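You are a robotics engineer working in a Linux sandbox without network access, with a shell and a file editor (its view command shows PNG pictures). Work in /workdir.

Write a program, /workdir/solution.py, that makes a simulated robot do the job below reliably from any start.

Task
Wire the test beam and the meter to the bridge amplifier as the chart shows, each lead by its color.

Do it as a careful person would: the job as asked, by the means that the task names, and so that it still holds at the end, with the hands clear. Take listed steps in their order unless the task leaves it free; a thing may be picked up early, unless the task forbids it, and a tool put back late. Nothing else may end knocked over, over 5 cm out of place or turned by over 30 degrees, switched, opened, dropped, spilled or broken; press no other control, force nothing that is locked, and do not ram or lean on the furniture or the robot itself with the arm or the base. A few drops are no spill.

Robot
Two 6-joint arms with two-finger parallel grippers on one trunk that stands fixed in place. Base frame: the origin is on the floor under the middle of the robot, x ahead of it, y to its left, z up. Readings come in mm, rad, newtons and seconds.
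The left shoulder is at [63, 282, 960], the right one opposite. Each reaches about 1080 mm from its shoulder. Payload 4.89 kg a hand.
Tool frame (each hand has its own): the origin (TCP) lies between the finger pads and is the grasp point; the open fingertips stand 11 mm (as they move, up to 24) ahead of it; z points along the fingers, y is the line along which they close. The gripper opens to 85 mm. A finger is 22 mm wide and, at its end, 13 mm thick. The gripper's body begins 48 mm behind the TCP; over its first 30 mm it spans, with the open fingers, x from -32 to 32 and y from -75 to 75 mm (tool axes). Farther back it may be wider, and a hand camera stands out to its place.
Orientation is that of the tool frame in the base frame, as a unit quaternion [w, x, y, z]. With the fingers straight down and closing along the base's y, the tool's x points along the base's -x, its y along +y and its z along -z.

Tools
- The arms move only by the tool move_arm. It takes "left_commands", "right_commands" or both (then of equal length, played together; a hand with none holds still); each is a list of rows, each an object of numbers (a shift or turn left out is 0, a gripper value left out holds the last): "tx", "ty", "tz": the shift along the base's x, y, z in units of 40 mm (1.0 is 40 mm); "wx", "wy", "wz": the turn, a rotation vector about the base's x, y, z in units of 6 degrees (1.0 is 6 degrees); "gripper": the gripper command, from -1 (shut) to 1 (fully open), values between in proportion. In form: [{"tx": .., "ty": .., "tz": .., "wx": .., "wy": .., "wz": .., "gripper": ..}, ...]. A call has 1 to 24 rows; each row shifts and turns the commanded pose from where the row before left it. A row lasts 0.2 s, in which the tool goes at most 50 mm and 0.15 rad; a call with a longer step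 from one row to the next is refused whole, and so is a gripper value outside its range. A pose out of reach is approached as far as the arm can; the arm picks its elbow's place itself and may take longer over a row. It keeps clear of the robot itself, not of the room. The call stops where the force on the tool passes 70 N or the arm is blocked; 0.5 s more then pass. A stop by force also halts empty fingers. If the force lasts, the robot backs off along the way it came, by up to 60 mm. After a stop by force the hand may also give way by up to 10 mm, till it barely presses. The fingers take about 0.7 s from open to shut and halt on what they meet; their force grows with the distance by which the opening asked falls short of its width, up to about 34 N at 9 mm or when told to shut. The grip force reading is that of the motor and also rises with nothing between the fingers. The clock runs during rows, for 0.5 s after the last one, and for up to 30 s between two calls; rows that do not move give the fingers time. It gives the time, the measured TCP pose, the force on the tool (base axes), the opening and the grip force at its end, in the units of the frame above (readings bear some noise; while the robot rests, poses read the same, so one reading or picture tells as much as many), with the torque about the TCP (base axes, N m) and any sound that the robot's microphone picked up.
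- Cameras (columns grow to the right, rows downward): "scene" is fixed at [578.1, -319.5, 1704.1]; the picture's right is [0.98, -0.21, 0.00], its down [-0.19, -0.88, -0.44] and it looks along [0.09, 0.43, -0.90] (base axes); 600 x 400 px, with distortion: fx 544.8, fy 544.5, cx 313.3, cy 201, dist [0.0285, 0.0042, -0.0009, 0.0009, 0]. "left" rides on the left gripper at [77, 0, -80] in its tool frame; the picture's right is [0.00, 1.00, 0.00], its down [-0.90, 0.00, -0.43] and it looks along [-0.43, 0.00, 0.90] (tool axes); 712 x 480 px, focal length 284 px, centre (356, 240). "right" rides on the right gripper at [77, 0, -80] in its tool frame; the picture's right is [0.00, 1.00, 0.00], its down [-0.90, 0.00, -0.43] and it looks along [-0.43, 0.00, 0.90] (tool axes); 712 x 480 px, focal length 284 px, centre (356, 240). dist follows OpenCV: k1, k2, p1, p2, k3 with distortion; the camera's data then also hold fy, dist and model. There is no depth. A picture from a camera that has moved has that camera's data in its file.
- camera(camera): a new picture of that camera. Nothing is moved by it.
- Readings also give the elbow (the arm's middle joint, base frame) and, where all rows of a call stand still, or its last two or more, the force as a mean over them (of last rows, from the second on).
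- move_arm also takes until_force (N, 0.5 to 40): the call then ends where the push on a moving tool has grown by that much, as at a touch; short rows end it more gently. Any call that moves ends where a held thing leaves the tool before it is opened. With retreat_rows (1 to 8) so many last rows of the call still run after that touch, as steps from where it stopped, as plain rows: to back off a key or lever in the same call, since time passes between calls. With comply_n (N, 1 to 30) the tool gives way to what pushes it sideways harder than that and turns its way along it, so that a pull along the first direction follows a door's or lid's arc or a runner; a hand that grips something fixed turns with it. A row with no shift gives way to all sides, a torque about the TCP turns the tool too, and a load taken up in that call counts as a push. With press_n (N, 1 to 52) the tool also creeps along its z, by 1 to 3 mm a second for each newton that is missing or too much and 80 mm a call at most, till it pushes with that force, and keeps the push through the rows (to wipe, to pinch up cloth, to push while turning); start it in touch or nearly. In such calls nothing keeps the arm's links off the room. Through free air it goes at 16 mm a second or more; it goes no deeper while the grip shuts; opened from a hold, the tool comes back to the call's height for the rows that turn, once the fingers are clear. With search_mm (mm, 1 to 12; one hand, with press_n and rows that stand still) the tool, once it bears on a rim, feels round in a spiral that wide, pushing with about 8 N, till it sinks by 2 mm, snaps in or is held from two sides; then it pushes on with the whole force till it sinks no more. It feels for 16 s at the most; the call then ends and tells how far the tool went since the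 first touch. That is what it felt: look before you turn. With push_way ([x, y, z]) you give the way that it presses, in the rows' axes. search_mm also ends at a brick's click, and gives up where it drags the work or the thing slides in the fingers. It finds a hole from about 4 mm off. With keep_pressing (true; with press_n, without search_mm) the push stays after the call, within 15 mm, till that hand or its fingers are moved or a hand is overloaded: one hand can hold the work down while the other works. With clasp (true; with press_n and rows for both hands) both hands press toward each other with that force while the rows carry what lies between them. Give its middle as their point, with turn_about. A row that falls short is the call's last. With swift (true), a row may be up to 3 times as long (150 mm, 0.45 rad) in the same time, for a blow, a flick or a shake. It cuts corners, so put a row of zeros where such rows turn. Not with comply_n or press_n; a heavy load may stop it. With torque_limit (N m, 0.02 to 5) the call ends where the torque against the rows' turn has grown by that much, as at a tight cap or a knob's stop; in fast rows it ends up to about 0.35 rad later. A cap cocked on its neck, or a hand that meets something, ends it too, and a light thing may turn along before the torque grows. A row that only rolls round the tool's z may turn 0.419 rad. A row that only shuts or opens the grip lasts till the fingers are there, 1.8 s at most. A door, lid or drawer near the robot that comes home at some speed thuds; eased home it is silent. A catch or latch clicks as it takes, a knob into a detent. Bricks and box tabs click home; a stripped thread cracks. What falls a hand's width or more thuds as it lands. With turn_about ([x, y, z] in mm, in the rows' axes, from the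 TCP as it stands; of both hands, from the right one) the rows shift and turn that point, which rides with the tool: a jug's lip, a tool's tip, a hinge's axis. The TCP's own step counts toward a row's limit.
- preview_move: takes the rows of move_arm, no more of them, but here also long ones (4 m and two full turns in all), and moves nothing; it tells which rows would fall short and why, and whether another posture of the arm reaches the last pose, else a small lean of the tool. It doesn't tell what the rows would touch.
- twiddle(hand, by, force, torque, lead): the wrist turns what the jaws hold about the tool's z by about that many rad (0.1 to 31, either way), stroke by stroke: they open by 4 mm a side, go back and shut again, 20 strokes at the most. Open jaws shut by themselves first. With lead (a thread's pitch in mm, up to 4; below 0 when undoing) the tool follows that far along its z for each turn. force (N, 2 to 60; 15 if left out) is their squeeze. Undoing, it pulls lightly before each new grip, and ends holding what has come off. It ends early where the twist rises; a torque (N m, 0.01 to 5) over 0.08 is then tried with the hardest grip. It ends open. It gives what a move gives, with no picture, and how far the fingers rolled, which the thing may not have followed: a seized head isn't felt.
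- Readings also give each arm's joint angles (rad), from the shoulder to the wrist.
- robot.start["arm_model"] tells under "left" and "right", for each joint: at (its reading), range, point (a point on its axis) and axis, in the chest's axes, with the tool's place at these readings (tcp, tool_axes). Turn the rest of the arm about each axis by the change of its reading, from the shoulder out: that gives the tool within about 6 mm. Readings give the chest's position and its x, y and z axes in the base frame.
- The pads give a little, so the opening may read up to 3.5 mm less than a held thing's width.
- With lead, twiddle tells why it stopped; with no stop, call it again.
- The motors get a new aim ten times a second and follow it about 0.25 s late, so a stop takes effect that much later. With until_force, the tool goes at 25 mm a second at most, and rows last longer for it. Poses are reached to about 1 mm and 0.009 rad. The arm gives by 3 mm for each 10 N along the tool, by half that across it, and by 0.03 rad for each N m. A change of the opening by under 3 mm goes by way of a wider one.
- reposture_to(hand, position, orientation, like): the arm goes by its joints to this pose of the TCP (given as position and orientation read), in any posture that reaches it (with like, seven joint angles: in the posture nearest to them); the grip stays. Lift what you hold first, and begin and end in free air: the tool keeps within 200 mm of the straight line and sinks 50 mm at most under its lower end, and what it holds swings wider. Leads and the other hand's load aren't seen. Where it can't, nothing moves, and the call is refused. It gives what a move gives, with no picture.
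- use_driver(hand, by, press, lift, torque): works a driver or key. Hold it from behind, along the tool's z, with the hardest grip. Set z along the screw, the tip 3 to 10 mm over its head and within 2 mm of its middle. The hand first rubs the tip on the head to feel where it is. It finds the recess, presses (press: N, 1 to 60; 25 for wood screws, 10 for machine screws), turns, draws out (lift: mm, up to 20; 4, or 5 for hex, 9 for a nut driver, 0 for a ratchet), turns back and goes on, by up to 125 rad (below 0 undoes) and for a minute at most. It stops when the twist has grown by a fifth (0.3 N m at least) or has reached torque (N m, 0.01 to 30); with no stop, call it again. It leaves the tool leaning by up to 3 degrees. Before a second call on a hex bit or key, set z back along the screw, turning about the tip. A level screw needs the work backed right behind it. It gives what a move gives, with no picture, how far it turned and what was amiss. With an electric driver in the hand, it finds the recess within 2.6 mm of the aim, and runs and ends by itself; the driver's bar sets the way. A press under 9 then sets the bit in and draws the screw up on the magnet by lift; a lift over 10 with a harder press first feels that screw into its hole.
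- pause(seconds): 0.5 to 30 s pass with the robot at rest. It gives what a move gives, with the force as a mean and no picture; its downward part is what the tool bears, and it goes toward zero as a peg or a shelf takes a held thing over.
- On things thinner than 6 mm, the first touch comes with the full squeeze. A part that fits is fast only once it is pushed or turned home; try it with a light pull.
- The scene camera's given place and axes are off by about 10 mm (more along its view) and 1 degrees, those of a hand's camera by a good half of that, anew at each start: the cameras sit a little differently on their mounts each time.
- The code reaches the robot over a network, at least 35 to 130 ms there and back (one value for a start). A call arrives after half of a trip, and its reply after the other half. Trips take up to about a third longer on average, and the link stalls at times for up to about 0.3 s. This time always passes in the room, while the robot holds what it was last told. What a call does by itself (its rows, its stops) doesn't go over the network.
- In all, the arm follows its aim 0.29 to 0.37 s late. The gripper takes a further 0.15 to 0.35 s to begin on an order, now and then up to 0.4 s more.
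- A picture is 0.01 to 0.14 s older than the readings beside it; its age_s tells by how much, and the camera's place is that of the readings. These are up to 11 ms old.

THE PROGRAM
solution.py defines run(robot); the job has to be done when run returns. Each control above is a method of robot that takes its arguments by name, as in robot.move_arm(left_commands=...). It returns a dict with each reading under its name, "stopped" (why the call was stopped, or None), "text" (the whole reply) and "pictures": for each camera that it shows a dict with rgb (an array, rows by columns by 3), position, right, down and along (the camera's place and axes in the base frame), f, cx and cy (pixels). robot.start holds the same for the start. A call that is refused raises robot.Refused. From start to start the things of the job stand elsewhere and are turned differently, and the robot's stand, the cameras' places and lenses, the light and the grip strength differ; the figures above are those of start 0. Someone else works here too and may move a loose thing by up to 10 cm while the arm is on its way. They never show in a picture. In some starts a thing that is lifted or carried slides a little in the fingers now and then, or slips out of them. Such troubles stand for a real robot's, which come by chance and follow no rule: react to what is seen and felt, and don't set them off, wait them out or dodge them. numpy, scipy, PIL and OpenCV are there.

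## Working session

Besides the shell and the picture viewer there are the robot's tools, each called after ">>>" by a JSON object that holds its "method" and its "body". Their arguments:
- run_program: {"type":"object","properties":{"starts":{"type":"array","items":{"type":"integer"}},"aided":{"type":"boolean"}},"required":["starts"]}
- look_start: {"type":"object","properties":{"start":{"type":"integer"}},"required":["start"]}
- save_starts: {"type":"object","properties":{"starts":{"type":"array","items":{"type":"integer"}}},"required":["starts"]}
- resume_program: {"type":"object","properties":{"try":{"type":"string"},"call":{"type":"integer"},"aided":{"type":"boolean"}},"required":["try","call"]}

Start 0 reads:
clock: 0.0
left_position: [660.8, 299.0, 1060.3]
left_orientation: [0.0, 0.0, 1.0, 0.0]
left_wrist_force: [0.7, -0.6, -0.4]
left_torque: [-0.03, -0.01, -0.02]
left_finger_gap: 85.2
left_grasp_force: 0.0
left_joint angles: [-0.021, 0.267, 0.0, 1.477, 1.744, 1.571, -0.023]
left_elbow: [170.2, 415.4, 1370.6]
right_position: [657.7, -334.5, 1078.9]
right_orientation: [0.0, 0.0, 1.0, 0.0]
right_wrist_force: [-0.5, 0.3, 0.3]
right_torque: [0.0, 0.02, 0.02]
right_finger_gap: 85.0
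right_grasp_force: 0.0
right_joint angles: [-0.082, 0.237, 0.0, 1.466, 1.705, 1.571, -0.082]
right_elbow: [158.9, -421.7, 1372.4]
chest position: [-0.0, 0.0, 960.0]
chest axes: [[1.0, 0.0, 0.0], [0.0, 1.0, 0.0], [0.0, 0.0, 1.0]]
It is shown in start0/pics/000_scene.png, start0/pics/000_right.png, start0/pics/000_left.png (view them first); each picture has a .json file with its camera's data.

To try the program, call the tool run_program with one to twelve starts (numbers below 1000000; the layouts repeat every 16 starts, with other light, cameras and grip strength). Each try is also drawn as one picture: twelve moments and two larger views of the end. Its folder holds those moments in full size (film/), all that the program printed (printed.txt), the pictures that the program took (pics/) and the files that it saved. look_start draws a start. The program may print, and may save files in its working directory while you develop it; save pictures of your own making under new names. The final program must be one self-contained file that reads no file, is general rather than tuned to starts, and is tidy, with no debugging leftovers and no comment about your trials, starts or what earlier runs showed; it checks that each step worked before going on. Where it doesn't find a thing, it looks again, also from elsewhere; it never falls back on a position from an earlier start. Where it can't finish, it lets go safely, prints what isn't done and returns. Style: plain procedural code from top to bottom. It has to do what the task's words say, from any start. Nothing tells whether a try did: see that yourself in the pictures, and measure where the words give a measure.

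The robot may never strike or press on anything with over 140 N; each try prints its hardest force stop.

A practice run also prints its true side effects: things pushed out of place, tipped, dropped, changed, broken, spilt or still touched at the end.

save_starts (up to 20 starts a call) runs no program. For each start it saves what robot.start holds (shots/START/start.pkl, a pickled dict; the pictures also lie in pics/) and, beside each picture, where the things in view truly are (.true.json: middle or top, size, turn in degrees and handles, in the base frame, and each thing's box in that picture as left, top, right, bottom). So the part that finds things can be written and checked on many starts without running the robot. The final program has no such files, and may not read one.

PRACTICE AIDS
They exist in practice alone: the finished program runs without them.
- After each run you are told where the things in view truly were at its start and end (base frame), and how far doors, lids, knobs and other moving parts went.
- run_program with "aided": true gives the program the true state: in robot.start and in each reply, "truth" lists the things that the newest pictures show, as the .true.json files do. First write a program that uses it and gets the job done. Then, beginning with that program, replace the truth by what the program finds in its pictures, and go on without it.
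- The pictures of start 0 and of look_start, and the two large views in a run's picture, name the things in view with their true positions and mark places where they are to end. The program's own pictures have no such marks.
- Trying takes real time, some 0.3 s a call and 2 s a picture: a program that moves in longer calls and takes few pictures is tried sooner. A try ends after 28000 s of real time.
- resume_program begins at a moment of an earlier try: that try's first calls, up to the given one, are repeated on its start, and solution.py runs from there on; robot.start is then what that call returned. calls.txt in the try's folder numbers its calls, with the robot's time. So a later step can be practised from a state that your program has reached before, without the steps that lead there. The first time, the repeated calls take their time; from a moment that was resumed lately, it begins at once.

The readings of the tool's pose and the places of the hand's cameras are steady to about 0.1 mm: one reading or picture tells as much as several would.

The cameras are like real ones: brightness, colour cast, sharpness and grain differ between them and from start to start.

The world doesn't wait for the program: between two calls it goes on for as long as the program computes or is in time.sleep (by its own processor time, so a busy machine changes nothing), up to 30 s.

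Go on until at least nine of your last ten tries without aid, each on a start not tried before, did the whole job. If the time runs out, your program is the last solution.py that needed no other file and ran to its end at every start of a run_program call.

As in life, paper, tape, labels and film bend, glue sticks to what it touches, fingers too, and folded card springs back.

```bash
cd /workdir; ls -laR . | head -50; cat start0/pics/*.json; nproc; free -g; python3 -V
```

```text
.:
total 16
drwxr-xr-x  4 agent agent 4096 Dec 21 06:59 .
drwxr-xr-x 22 root  root  4096 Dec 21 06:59 ..
drwxr-xr-x  2 agent agent 4096 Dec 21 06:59 pics
drwxr-xr-x  3 agent agent 4096 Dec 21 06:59 start0

./pics:
total 8
drwxr-xr-x 2 agent agent 4096 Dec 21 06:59 .
drwxr-xr-x 4 agent agent 4096 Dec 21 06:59 ..

./start0:
total 12
drwxr-xr-x 3 agent agent 4096 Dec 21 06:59 .
drwxr-xr-x 4 agent agent 4096 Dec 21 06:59 ..
drwxr-xr-x 2 agent agent 4096 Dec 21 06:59 pics

./start0/pics:
total 1320
drwxr-xr-x 2 agent agent   4096 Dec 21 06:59 .
drwxr-xr-x 3 agent agent   4096 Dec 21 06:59 ..
-rw-r--r-- 1 agent agent    195 Jan  1  1970 000_left.json
-rw-r--r-- 1 agent agent 500121 Jan  1  1970 000_left.png
-rw-r--r-- 1 agent agent    195 Jan  1  1970 000_right.json
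-rw-r--r-- 1 agent agent 476729 Jan  1  1970 000_right.png
-rw-r--r-- 1 agent agent    272 Jan  1  1970 000_scene.json
-rw-r--r-- 1 agent agent 347270 Jan  1  1970 000_scene.png
{"position": [583.9, 299.3, 1139.4], "right": [0.0016, 1.0, -0.0007], "down": [0.9023, -0.0011, 0.4309], "along": [0.4309, -0.0013, -0.9023], "f": 283.6, "cx": 356.0, "cy": 240.0, "age_s": 0.041}{"position": [581.2, -334.2, 1157.8], "right": [0.0016, 1.0, -0.0005], "down": [0.9025, -0.0012, 0.4306], "along": [0.4306, -0.0012, -0.9025], "f": 283.6, "cx": 356.0, "cy": 240.0, "age_s": 0.02}{"position": [578.1, -319.5, 1704.1], "right": [0.9777, -0.2098, 0.0], "down": [-0.188, -0.8761, -0.444], "along": [0.0932, 0.4341, -0.896], "f": 544.8, "cx": 313.3, "cy": 201.0, "fy": 544.5, "dist": [0.0285, 0.0042, -0.0009, 0.0009, 0], "model": "radial", "age_s": 0.119}2
               total        used        free      shared  buff/cache   available
Mem:               3           0           3           0           0           3
Swap:              0           0           0
Python 3.13.15
```

View /workdir/start0/pics/000_scene.png

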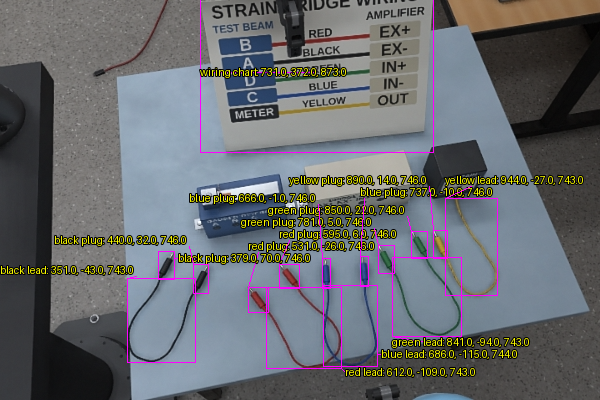

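View /workdir/start0/pics/000_left.png

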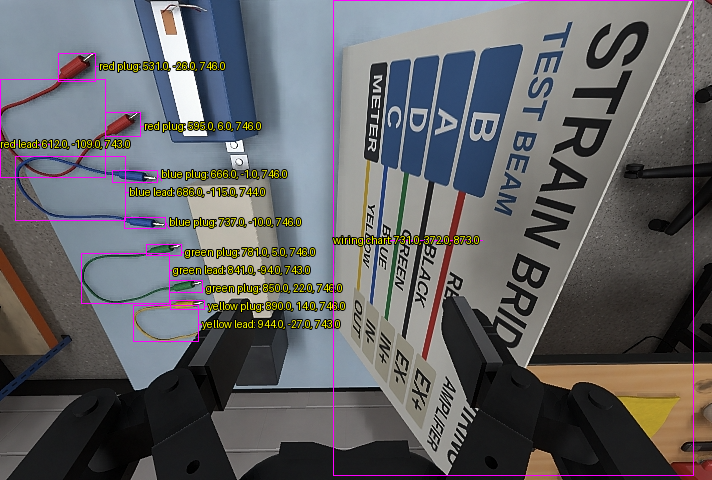

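View /workdir/start0/pics/000_right.png

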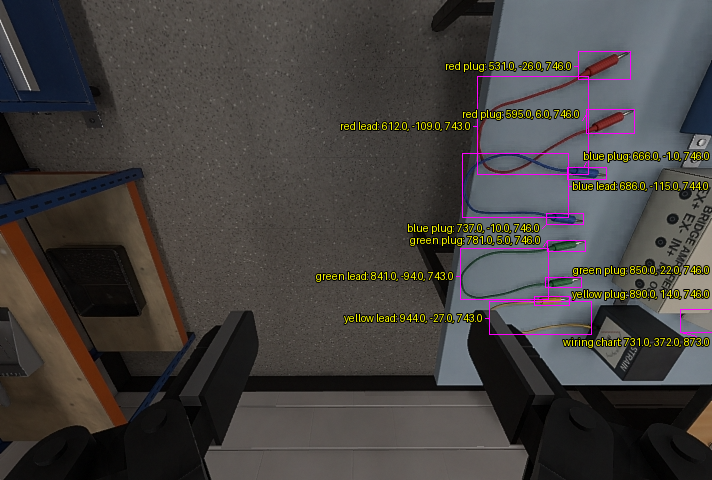

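>>> {"method": "save_starts", "body": {"starts": [0,1,2,3,4,5,6,7,8,9,10,11,12,13,14,15]}}

```text
shots/0: start.pkl, pics/000_scene.true.json, pics/000_right.true.json, pics/000_left.true.json
shots/1: start.pkl, pics/000_scene.true.json, pics/000_right.true.json, pics/000_left.true.json
shots/2: start.pkl, pics/000_scene.true.json, pics/000_right.true.json, pics/000_left.true.json
shots/3: start.pkl, pics/000_scene.true.json, pics/000_right.true.json, pics/000_left.true.json
shots/4: start.pkl, pics/000_scene.true.json, pics/000_right.true.json, pics/000_left.true.json
shots/5: start.pkl, pics/000_scene.true.json, pics/000_right.true.json, pics/000_left.true.json
shots/6: start.pkl, pics/000_scene.true.json, pics/000_right.true.json, pics/000_left.true.json
shots/7: start.pkl, pics/000_scene.true.json, pics/000_right.true.json, pics/000_left.true.json
shots/8: start.pkl, pics/000_scene.true.json, pics/000_right.true.json, pics/000_left.true.json
shots/9: start.pkl, pics/000_scene.true.json, pics/000_right.true.json, pics/000_left.true.json
shots/10: start.pkl, pics/000_scene.true.json, pics/000_right.true.json, pics/000_left.true.json
shots/11: start.pkl, pics/000_scene.true.json, pics/000_right.true.json, pics/000_left.true.json
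shots/12: start.pkl, pics/000_scene.true.json, pics/000_right.true.json, pics/000_left.true.json
shots/13: start.pkl, pics/000_scene.true.json, pics/000_right.true.json, pics/000_left.true.json
shots/14: start.pkl, pics/000_scene.true.json, pics/000_right.true.json, pics/000_left.true.json
shots/15: start.pkl, pics/000_scene.true.json, pics/000_right.true.json, pics/000_left.true.json
```

```bash
cd /workdir; ls -R shots | head -30; ls pics | head; pip list 2>/dev/null; fc-list | head -30
```

```text
shots:
0
1
10
11
12
13
14
15
2
3
4
5
6
7
8
9

shots/0:
pics
start.pkl

shots/0/pics:
000_left.json
000_left.png
000_left.true.json
000_right.json
000_right.png
000_right.true.json
000_scene.jsonbash: fc-list: command not found
```

```bash
cd /workdir; mkdir -p v; python3 -c "
import cv2,numpy as np
for k in range(4):
    ims=[cv2.resize(cv2.imread(f'shots/{i}/pics/000_scene.png'),None,fx=1.5,fy=1.5,interpolation=cv2.INTER_CUBIC) for i in range(4*k,4*k+4)]
    cv2.imwrite(f'v/m{k}.png',np.vstack([np.hstack(ims[:2]),np.hstack(ims[2:])]))
"
```

```text
(no output)
```

View /workdir/v/m0.png

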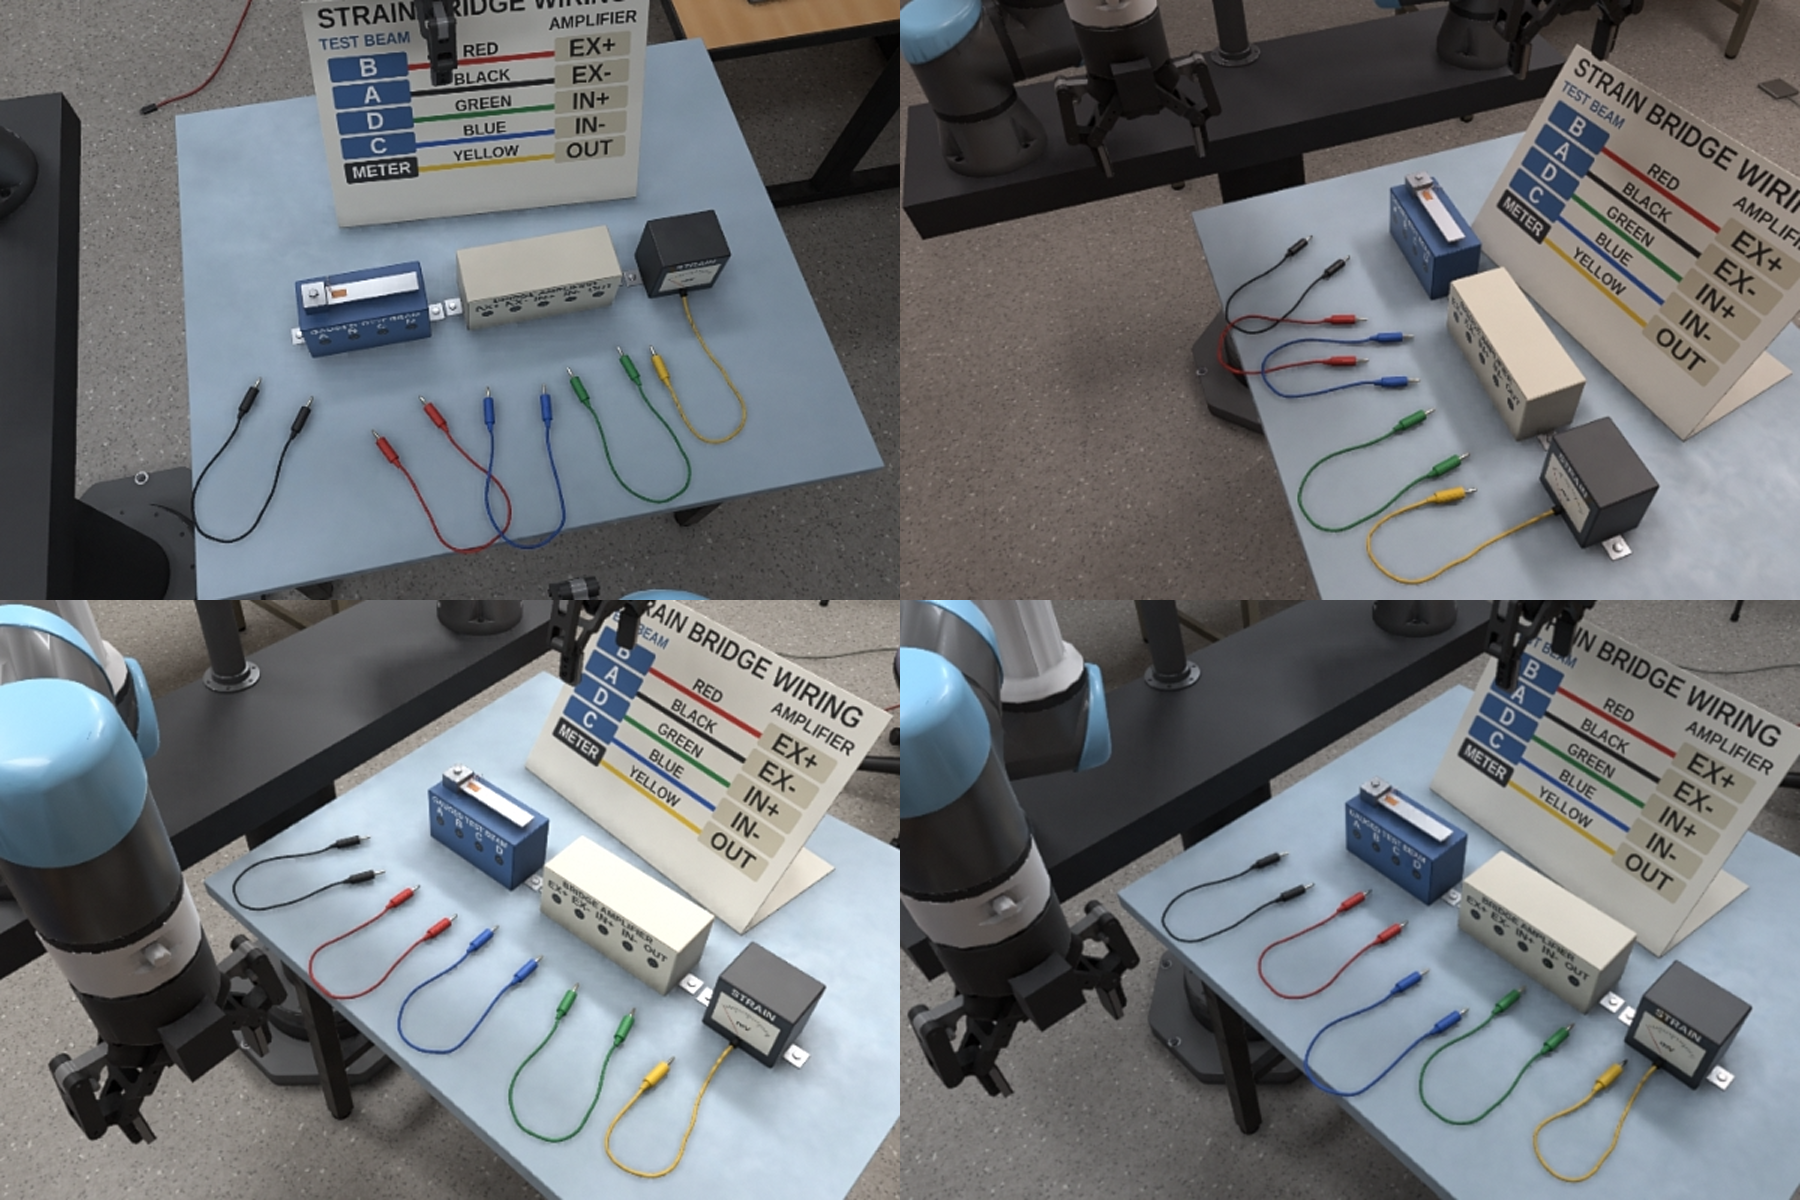

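View /workdir/v/m1.png

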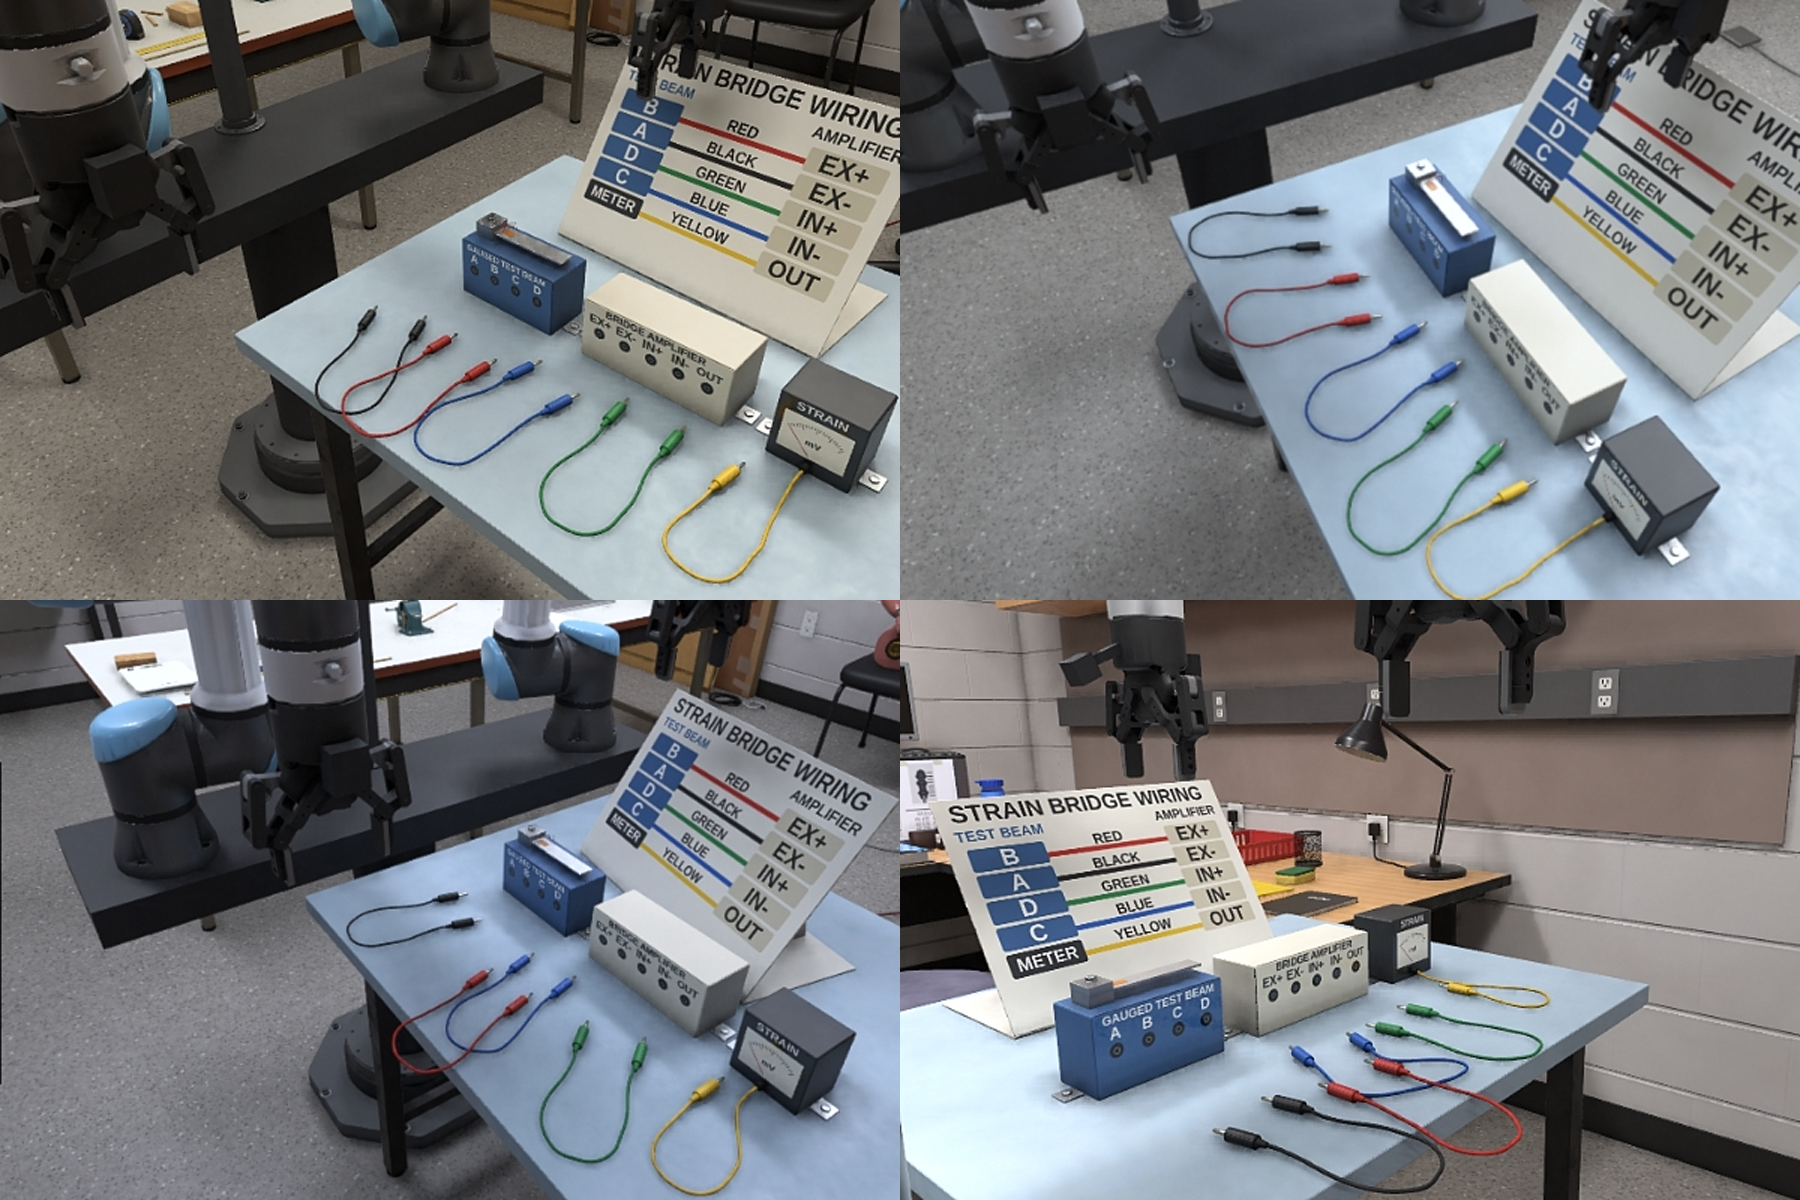

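View /workdir/v/m2.png

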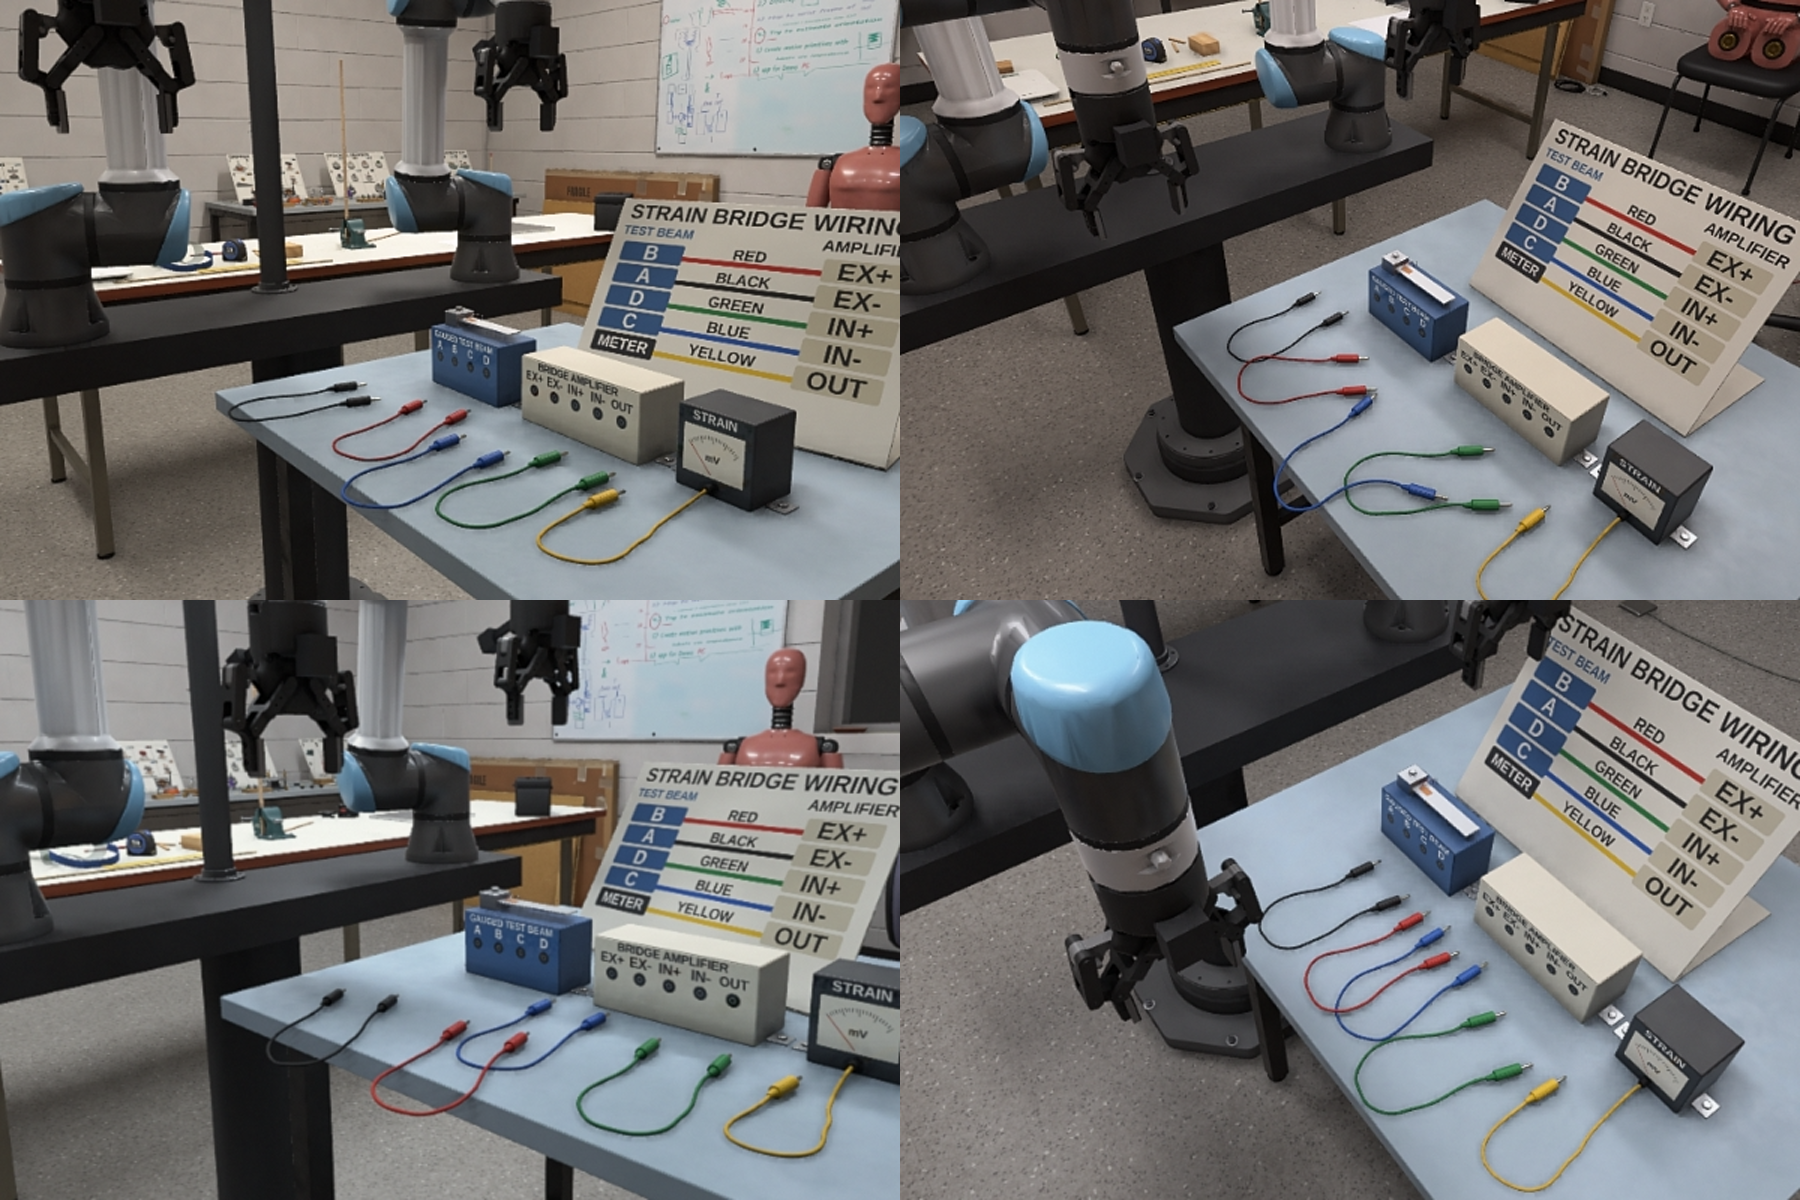

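View /workdir/v/m3.png

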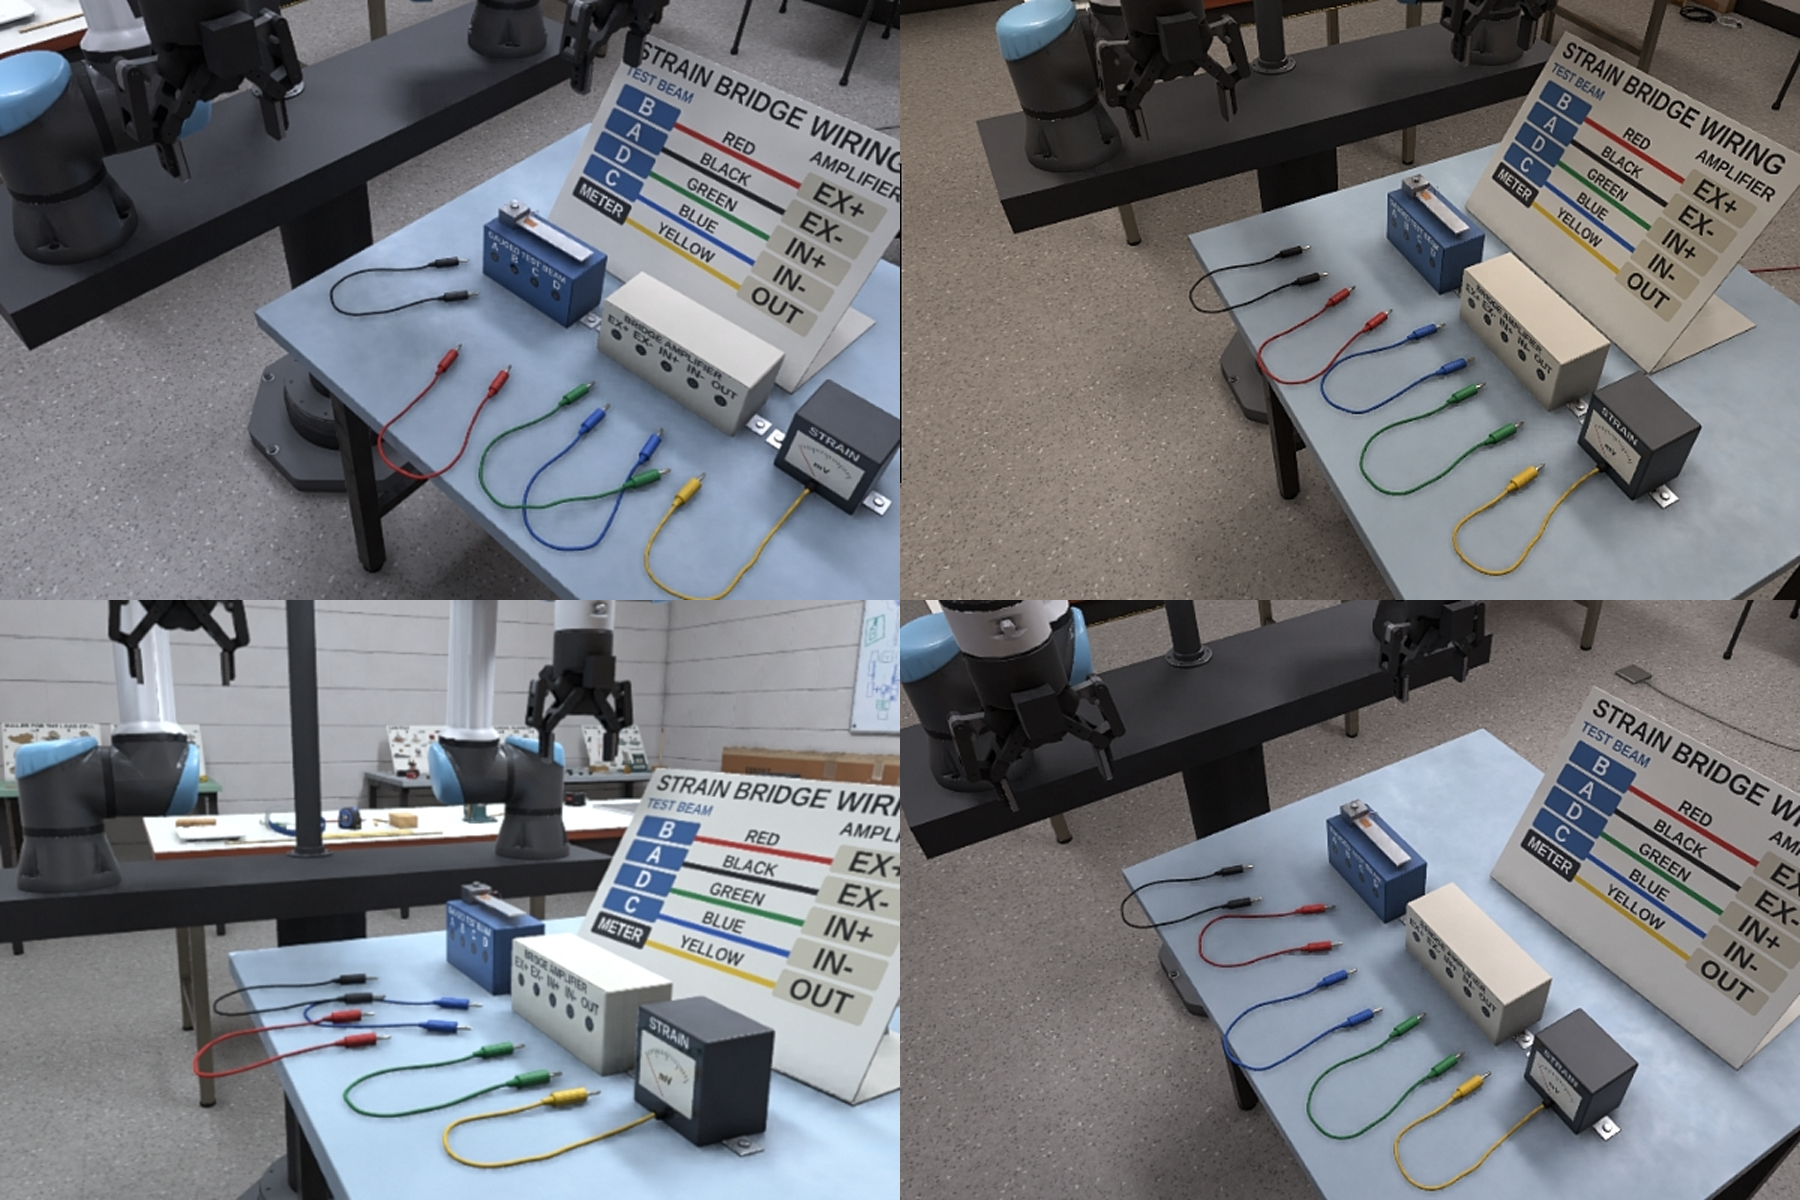

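```bash
cd /workdir; python3 -c "
import json,pickle
for i in range(16):
    d=pickle.load(open(f'shots/{i}/start.pkl','rb'))
    T={}
    for c in ['scene','left','right']:
        for t in json.load(open(f'shots/{i}/pics/000_{c}.true.json'))['things']:
            T[(t['name'],tuple(t['centre']))]=t
    print(i,d['left_position'],d['right_position'],d['chest position'],d['pictures']['scene']['position'],d['pictures']['scene']['f'],d['pictures']['left']['f'],d['pictures']['right']['f'], d['pictures']['right']['rgb'].shape, 'dist' in d['pictures']['right'])
    print('   ',' '.join(f\"{n.split()[0][:3]}({c[0]:.0f},{c[1]:.0f},{c[2]:.0f};{t.get('yaw'):.0f})\" for (n,c),t in T.items() if 'lead' not in n))
"
```

```text
0 [660.8, 299.0, 1060.3] [657.7, -334.5, 1078.9] [-0.0, 0.0, 960.0] [ 578.1 -319.5 1704.1] 544.8 283.6 283.6 (480, 712, 3) False
    red(531,-26,746;27) red(595,6,746;27) bla(379,70,746;-32) bla(440,32,746;-32) gre(781,5,746;13) gre(850,22,746;13) blu(666,-1,746;-8) blu(737,-10,746;-8) yel(890,14,746;7) wir(731,372,873;-4)
1 [616.1, 200.4, 1113.8] [522.8, -201.8, 1042.8] [-0.1, -0.1, 960.2] [1187.7 -222.7 1491.2] 494.0 283.6 283.6 (480, 712, 3) False
    red(558,-13,746;-19) red(625,-36,746;-19) bla(392,-28,746;30) bla(453,9,746;27) gre(735,11,746;9) gre(805,23,746;9) blu(609,34,746;-18) blu(678,12,746;-18) yel(842,10,746;-8) wir(650,340,873;10)
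2 [555.7, 72.3, 1080.1] [646.9, -481.5, 1031.5] [0.2, -0.1, 959.8] [ 976.2 -550.5 1539.7] 544.8 283.6 283.6 (480, 712, 3) False
    red(420,-97,746;-2) red(492,-100,746;-2) bla(293,-79,746;-25) bla(358,-109,746;-25) gre(678,-76,746;15) gre(747,-58,746;15) blu(543,-76,746;2) blu(614,-74,746;2) yel(810,-82,746;-2) wir(576,274,873;-8)
3 [559.4, 34.9, 1084.1] [562.0, -533.8, 1017.6] [0.2, -0.2, 960.0] [ 960.4 -614.5 1541.8] 544.8 283.6 283.6 (480, 712, 3) False
    red(440,-102,746;-5) red(511,-109,746;-5) bla(305,-131,746;-14) bla(375,-148,746;-14) gre(681,-87,746;-3) gre(753,-90,746;-3) blu(580,-148,746;-8) blu(651,-158,746;-8) yel(821,-89,746;-4) wir(573,206,873;-6)
4 [659.7, 169.9, 1017.7] [620.3, -511.3, 1048.3] [-0.0, 0.0, 960.1] [1155.5 -695.7 1384. ] 536.4 283.6 283.6 (480, 712, 3) False
    red(573,-148,746;-3) red(644,-153,746;-4) bla(462,-176,746;24) bla(527,-147,746;24) gre(807,-102,746;4) gre(878,-97,746;4) blu(684,-117,746;-13) blu(754,-133,746;-13) yel(947,-103,746;-8) wir(728,241,873;-3)
5 [679.4, 265.4, 1047.5] [549.7, -255.0, 1026.7] [-0.0, -0.1, 960.0] [1167.5 -270.8 1503.2] 513.7 283.6 283.6 (480, 712, 3) False
    red(531,15,746;-14) red(600,-3,746;-14) bla(388,21,746;-23) bla(454,-6,746;-23) gre(765,17,746;19) gre(833,39,746;19) blu(644,41,746;10) blu(715,53,746;10) yel(882,39,746;0) wir(660,355,873;6)
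6 [543.3, 137.9, 1120.7] [594.8, -364.6, 1045.4] [0.0, -0.0, 960.0] [1128.1 -581.8 1383. ] 483.0 283.6 283.6 (480, 712, 3) False
    red(521,-149,746;12) red(590,-135,746;13) bla(340,-76,746;-16) bla(409,-95,746;-15) gre(676,-106,746;33) gre(736,-68,746;33) blu(526,-82,746;13) blu(596,-65,746;13) yel(819,-42,746;2) wir(561,237,873;-12)
7 [559.2, 37.6, 1045.4] [485.8, -396.0, 1105.5] [-0.0, -0.1, 960.1] [  42.8 -711.3 1075.4] 544.8 283.6 283.6 (480, 712, 3) False
    red(558,-215,746;2) red(629,-213,747;1) bla(438,-207,746;11) bla(506,-193,746;11) gre(710,-148,746;8) gre(781,-138,746;8) blu(597,-124,746;-19) blu(665,-147,746;-19) yel(879,-130,746;1) wir(645,268,873;0)
8 [552.0, 97.6, 1114.8] [577.2, -432.6, 1112.1] [0.1, -0.0, 959.9] [1391.9 -625.4 1091.3] 532.2 283.6 283.6 (480, 712, 3) False
    red(548,-83,746;18) red(616,-60,746;18) bla(419,-109,746;-14) bla(488,-127,746;-14) gre(789,-60,746;0) gre(861,-61,746;0) blu(680,-119,746;7) blu(750,-110,746;7) yel(896,-85,746;-1) wir(802,259,873;10)
9 [524.5, 198.2, 1103.2] [513.4, -225.2, 1040.0] [-0.1, -0.2, 959.9] [1210.3 -436.9 1428.2] 453.2 283.6 283.6 (480, 712, 3) False
    red(589,15,746;-37) red(649,-17,746;-31) bla(424,48,746;4) bla(494,53,746;3) gre(826,37,746;-33) gre(896,-6,746;-36) blu(673,-25,746;11) blu(839,-56,746;-56) yel(939,24,746;1) wir(767,377,873;-2)
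10 [551.2, 102.1, 1072.8] [531.6, -266.4, 1023.9] [-0.0, -0.1, 960.0] [1229.2 -771.9 1059.8] 544.8 283.6 283.6 (480, 712, 3) False
    red(655,-164,746;14) red(725,-147,747;14) bla(470,-181,746;23) bla(535,-153,746;24) gre(833,-73,746;7) gre(904,-64,746;7) blu(679,-47,746;2) blu(751,-44,746;2) yel(969,-71,746;-6) wir(752,263,873;-12)
11 [532.8, 173.9, 1058.7] [664.9, -293.1, 1014.6] [-0.0, 0.1, 960.1] [1040.  -389.6 1545.5] 523.1 283.6 283.6 (480, 712, 3) False
    red(568,43,746;-3) red(638,31,746;-11) bla(458,45,746;-4) bla(528,39,746;-10) gre(736,19,746;-18) gre(804,-3,746;-18) blu(604,49,746;0) blu(676,49,746;0) yel(842,16,746;-4) wir(621,335,873;-1)
12 [558.5, 47.0, 1049.9] [489.2, -384.6, 1107.1] [0.0, -0.1, 960.0] [1042.  -644.3 1463.2] 526.2 283.6 283.6 (480, 712, 3) False
    red(547,-188,746;16) red(615,-169,746;16) bla(416,-62,746;-33) bla(476,-101,746;-33) gre(695,-117,746;-6) gre(825,-155,747;158) blu(733,-132,746;3) blu(800,-117,747;10) yel(863,-135,746;0) wir(667,171,873;-4)
13 [558.7, 43.6, 1064.9] [540.6, -340.4, 1058.6] [-0.1, -0.0, 960.2] [1253.9 -497.8 1423.5] 484.2 283.6 283.6 (480, 712, 3) False
    red(550,-167,746;18) red(618,-144,746;18) bla(427,-184,746;-3) bla(497,-189,746;-3) gre(786,-111,746;3) gre(857,-107,746;3) blu(670,-97,746;-1) blu(742,-98,746;-1) yel(917,-123,746;8) wir(659,202,873;-1)
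14 [566.0, 219.1, 1023.4] [496.3, -260.5, 1112.4] [-0.1, -0.1, 960.0] [1515.7 -347.9 1070.6] 544.8 283.6 283.6 (480, 712, 3) False
    red(677,-122,746;-3) red(748,-126,746;-3) bla(555,-81,746;-9) bla(626,-93,747;-10) gre(824,-7,746;2) gre(895,-5,746;2) blu(688,4,746;-33) blu(748,-35,746;-33) yel(940,7,746;-1) wir(816,292,873;8)
15 [552.2, 96.9, 1022.2] [578.1, -382.7, 1076.4] [-0.0, 0.1, 960.1] [1282.5 -471.6 1560. ] 511.5 283.6 283.6 (480, 712, 3) False
    red(589,-109,746;-24) red(655,-138,746;-24) bla(452,-170,746;-18) bla(520,-192,746;-18) gre(823,-112,746;4) gre(894,-107,746;4) blu(711,-147,746;-5) blu(782,-154,746;-5) yel(933,-99,746;2) wir(870,251,873;4)
```

```bash
cd /workdir; cat > devlib.py <<'EOF'
import numpy as np, pickle, cv2
from scipy.spatial.transform import Rotation as Rot
K=np.array([0,0,1.])
class S: pass
s=S(); s.shots=[]
def init(robot):
    s.robot=robot; s.r=robot.start
def pose(h,r=None):
    r=r or s.r
    q=r[h+'_orientation']
    return np.array(r[h+'_position'],float),Rot.from_quat([q[1],q[2],q[3],q[0]]).as_matrix()
def frame(az,tilt,roll=0):
    a,t=np.radians([az,tilt]); u=np.array([np.cos(a),np.sin(a),0])
    z=np.sin(t)*u-np.cos(t)*K; x=-np.cos(t)*u-np.sin(t)*K
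    return Rot.from_rotvec(u*np.radians(roll)).as_matrix()@np.column_stack([x,np.cross(z,x),z])
def rows(h,p,R,g=None,step=45,turn=.14):
    p0,R0=pose(h); d=np.array(p)-p0; w=Rot.from_matrix(R@R0.T).as_rotvec()
    n=max(1,int(np.ceil(max(np.linalg.norm(d)/step,np.linalg.norm(w)/turn))))
    row=dict(zip(['tx','ty','tz','wx','wy','wz'],map(float,np.r_[d/40/n,np.degrees(w)/6/n])))
    if g is not None: row['gripper']=g
    return [dict(row) for _ in range(n)]
def move(h,rw,**k):
    while rw:
        s.r=s.robot.move_arm(**{h+'_commands':rw[:24]},**k); rw=rw[24:]
        if s.r['stopped']: print('STOP',s.r['stopped']); break
    return s.r
def goto(h,p,R=None,g=None,step=45,**k):
    if R is None: R=pose(h)[1]
    move(h,rows(h,p,R,g,step),**k)
    p1,R1=pose(h)
    print('goto',h,np.round(p,1),'err',np.round(p1-p,1),np.round(np.degrees(Rot.from_matrix(R1@R.T).as_rotvec()),2),'t',s.r['clock'],'F',s.r[h+'_wrist_force'],'gap',s.r[h+'_finger_gap'],s.r[h+'_grasp_force'])
def shot(c,tag=''):
    r=s.robot.camera(camera=c)
    s.shots.append(dict(tag=tag,cam=c,pic=r['pictures'][c],r={k:v for k,v in s.r.items() if k!='pictures'},truth=r.get('truth'),keys=list(r.keys())))
    pickle.dump(s.shots,open('shots.pkl','wb'))
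    return r
EOF
cat > solution.py <<'EOF'
import sys,os
sys.path.insert(0,'/workdir')
from devlib import *
def run(robot):
    init(robot); print(os.getcwd())
    print([m for m in dir(robot) if not m.startswith('_')])
    goto('left',[450,420,1150])
    print(s.r['text']); print(s.r.keys(), s.r.get('pictures',{}).keys())
    goto('right',[650,-120,1050],frame(90,0))
    r=shot('right'); print(r['text']); print(r.keys()); print(r.get('truth'))
    goto('right',[650,-100,950],frame(90,20)); shot('right')
    goto('right',[650,-50,850],frame(90,30)); shot('right')
    goto('right',[560,40,830],frame(90,30)); shot('right')
    goto('right',[560,60,800],frame(85,40)); shot('right')
    goto('right',[760,30,830],frame(90,30)); shot('right')
    goto('right',[760,40,800],frame(85,40)); shot('right')
    goto('right',[700,-10,810],frame(85,0),g=-0.5); shot('right')
    goto('right',[700,-10,810],frame(85,0),g=-1); shot('right')
    goto('right',[700,-10,810],frame(0,0),g=0); shot('right')
    goto('right',[700,50,1050],frame(90,30),g=1); shot('right')
    shot('scene')
EOF
```

```text
(no output)
```

>>> {"method": "run_program", "body": {"starts": [0], "aided": true}}

```text
start 0: the program ran to its end; ended at 25 s after 24 calls; force stops 0; side effects: none; picture: runs/002_start0/film.png
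truly, at the start (base frame, mm): red lead middle [612.0, -109.0, 743.0]; red plug middle [531.0, -26.0, 746.0], turned 27.0 degrees; red plug middle [595.0, 6.0, 746.0], turned 27.0 degrees; black lead middle [351.0, -43.0, 743.0]; black plug middle [379.0, 70.0, 746.0], turned -32.0 degrees; black plug middle [440.0, 32.0, 746.0], turned -32.0 degrees; green lead middle [841.0, -94.0, 743.0]; green plug middle [781.0, 5.0, 746.0], turned 13.0 degrees; green plug middle [850.0, 22.0, 746.0], turned 13.0 degrees; blue lead middle [686.0, -115.0, 744.0]; blue plug middle [666.0, -1.0, 746.0], turned -8.0 degrees; blue plug middle [737.0, -10.0, 746.0], turned -8.0 degrees; yellow lead middle [944.0, -27.0, 743.0]; yellow plug middle [890.0, 14.0, 746.0], turned 7.0 degrees; wiring chart middle [731.0, 372.0, 873.0], turned -4.0 degrees
truly, at the end (base frame, mm): red lead middle [612.0, -109.0, 743.0]; red plug middle [531.0, -26.0, 746.0], turned 27.0 degrees; red plug middle [595.0, 6.0, 746.0], turned 27.0 degrees; black lead middle [351.0, -43.0, 743.0]; black plug middle [379.0, 70.0, 746.0], turned -32.0 degrees; black plug middle [440.0, 32.0, 746.0], turned -32.0 degrees; green lead middle [841.0, -94.0, 743.0]; green plug middle [781.0, 5.0, 746.0], turned 13.0 degrees; green plug middle [850.0, 22.0, 746.0], turned 13.0 degrees; blue lead middle [686.0, -115.0, 744.0]; blue plug middle [666.0, -1.0, 746.0], turned -8.0 degrees; blue plug middle [737.0, -10.0, 746.0], turned -8.0 degrees; yellow lead middle [944.0, -27.0, 743.0]; yellow plug middle [890.0, 14.0, 746.0], turned 7.0 degrees; wiring chart middle [731.0, 372.0, 873.0], turned -4.0 degrees
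0, 13.0, 48.0], 'yaw': -32.0, 'tilt': 90, 'foot_top_z': [740.0, 753.0]}, {'name': 'green lead', 'centre': [841.0, -94.0, 743.0], 'corners': [[858.0, -9.0, 746.0], [788.0, -26.0, 746.0], [824.0, -148.0, 742.0], [883.0, -137.0, 742.0]], 'top_z': 746.0}, {'name': 'green plug', 'centre': [781.0, 5.0, 746.0], 'size': [13.0, 13.0, 48.0], 'yaw': 13.0, 'tilt': 90, 'foot_top_z': [740.0, 753.0]}, {'name': 'green plug', 'centre': [850.0, 22.0, 746.0], 'size': [13.0, 13.0, 48.0], 'yaw': 13.0, 'tilt': 90, 'foot_top_z': [740.0, 753.0]}, {'name': 'blue lead', 'centre': [686.0, -115.0, 744.0], 'corners': [[662.0, -32.0, 746.0], [653.0, -163.0, 745.0], [716.0, -165.0, 742.0], [733.0, -42.0, 746.0]], 'top_z': 747.0}, {'name': 'blue plug', 'centre': [666.0, -1.0, 746.0], 'size': [13.0, 13.0, 48.0], 'yaw': -8.0, 'tilt': 90, 'foot_top_z': [739.0, 754.0]}, {'name': 'blue plug', 'centre': [737.0, -10.0, 746.0], 'size': [13.0, 13.0, 48.0], 'yaw': -8.0, 'tilt': 90, 'foot_top_z': [740.0, 753.0]}, {'name': 'yellow lead', 'centre': [944.0, -27.0, 743.0], 'corners': [[950.0, 96.0, 750.0], [950.0, 96.0, 750.0], [918.0, -94.0, 742.0], [971.0, -81.0, 742.0]], 'top_z': 750.0}, {'name': 'yellow plug', 'centre': [890.0, 14.0, 746.0], 'size': [13.0, 13.0, 48.0], 'yaw': 7.0, 'tilt': 90, 'foot_top_z': [740.0, 753.0]}, {'name': 'wiring chart', 'centre': [731.0, 372.0, 873.0], 'size': [420.0, 193.0, 265.0], 'yaw': -4.0, 'tilt': 0, 'foot_top_z': [740.0, 1005.0]}]
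goto right [ 650 -100  950] err [-0.2  0.4  0.6] [-0.13  0.01 -0.08] t 6.8 F [-0.2, 0.1, -0.1] gap 85.0 0.0
goto right [650 -50 850] err [-0.1  1.2 -0.2] [0.25 0.06 0.1 ] t 8.2 F [0.3, -0.1, 0.5] gap 85.0 0.1
goto right [560  40 830] err [ 0.   0.  -1.2] [-0.   -0.07 -0.36] t 9.7 F [0.4, 0.3, 0.1] gap 85.0 0.1
goto right [560  60 800] err [-0.2 -1.1  1.1] [ 0.07 -0.1   0.05] t 11.2 F [0.6, -0.3, -0.2] gap 85.0 0.1
goto right [760  30 830] err [ 0.3 -0.2 -0.9] [-0.    0.23  0.4 ] t 13.1 F [-0.2, -0.2, 0.8] gap 85.0 0.0
goto right [760  40 800] err [-0.5 -0.7 -0.2] [ 0.07 -0.14 -0.31] t 14.4 F [-1.1, -0.3, 0.2] gap 85.0 0.0
goto right [700 -10 810] err [-0.2  1.8 -0.1] [ 0.08  0.08 -0.11] t 16.2 F [-0.1, -0.6, -1.2] gap 21.1 0.1
goto right [700 -10 810] err [ 1.1 -0.3  0.2] [ 0.01  0.16 -0.11] t 17.9 F [0.0, -0.6, -1.0] gap 0.0 25.7
goto right [700 -10 810] err [ 0.3 -1.2  1.2] [0.   0.   0.23] t 21.0 F [1.0, 0.2, -0.9] gap 43.4 0.0
goto right [ 700   50 1050] err [-0.7  0.6  0. ] [-0.   -0.11 -0.2 ] t 24.3 F [0.2, -0.3, 0.6] gap 84.7 0.0
```

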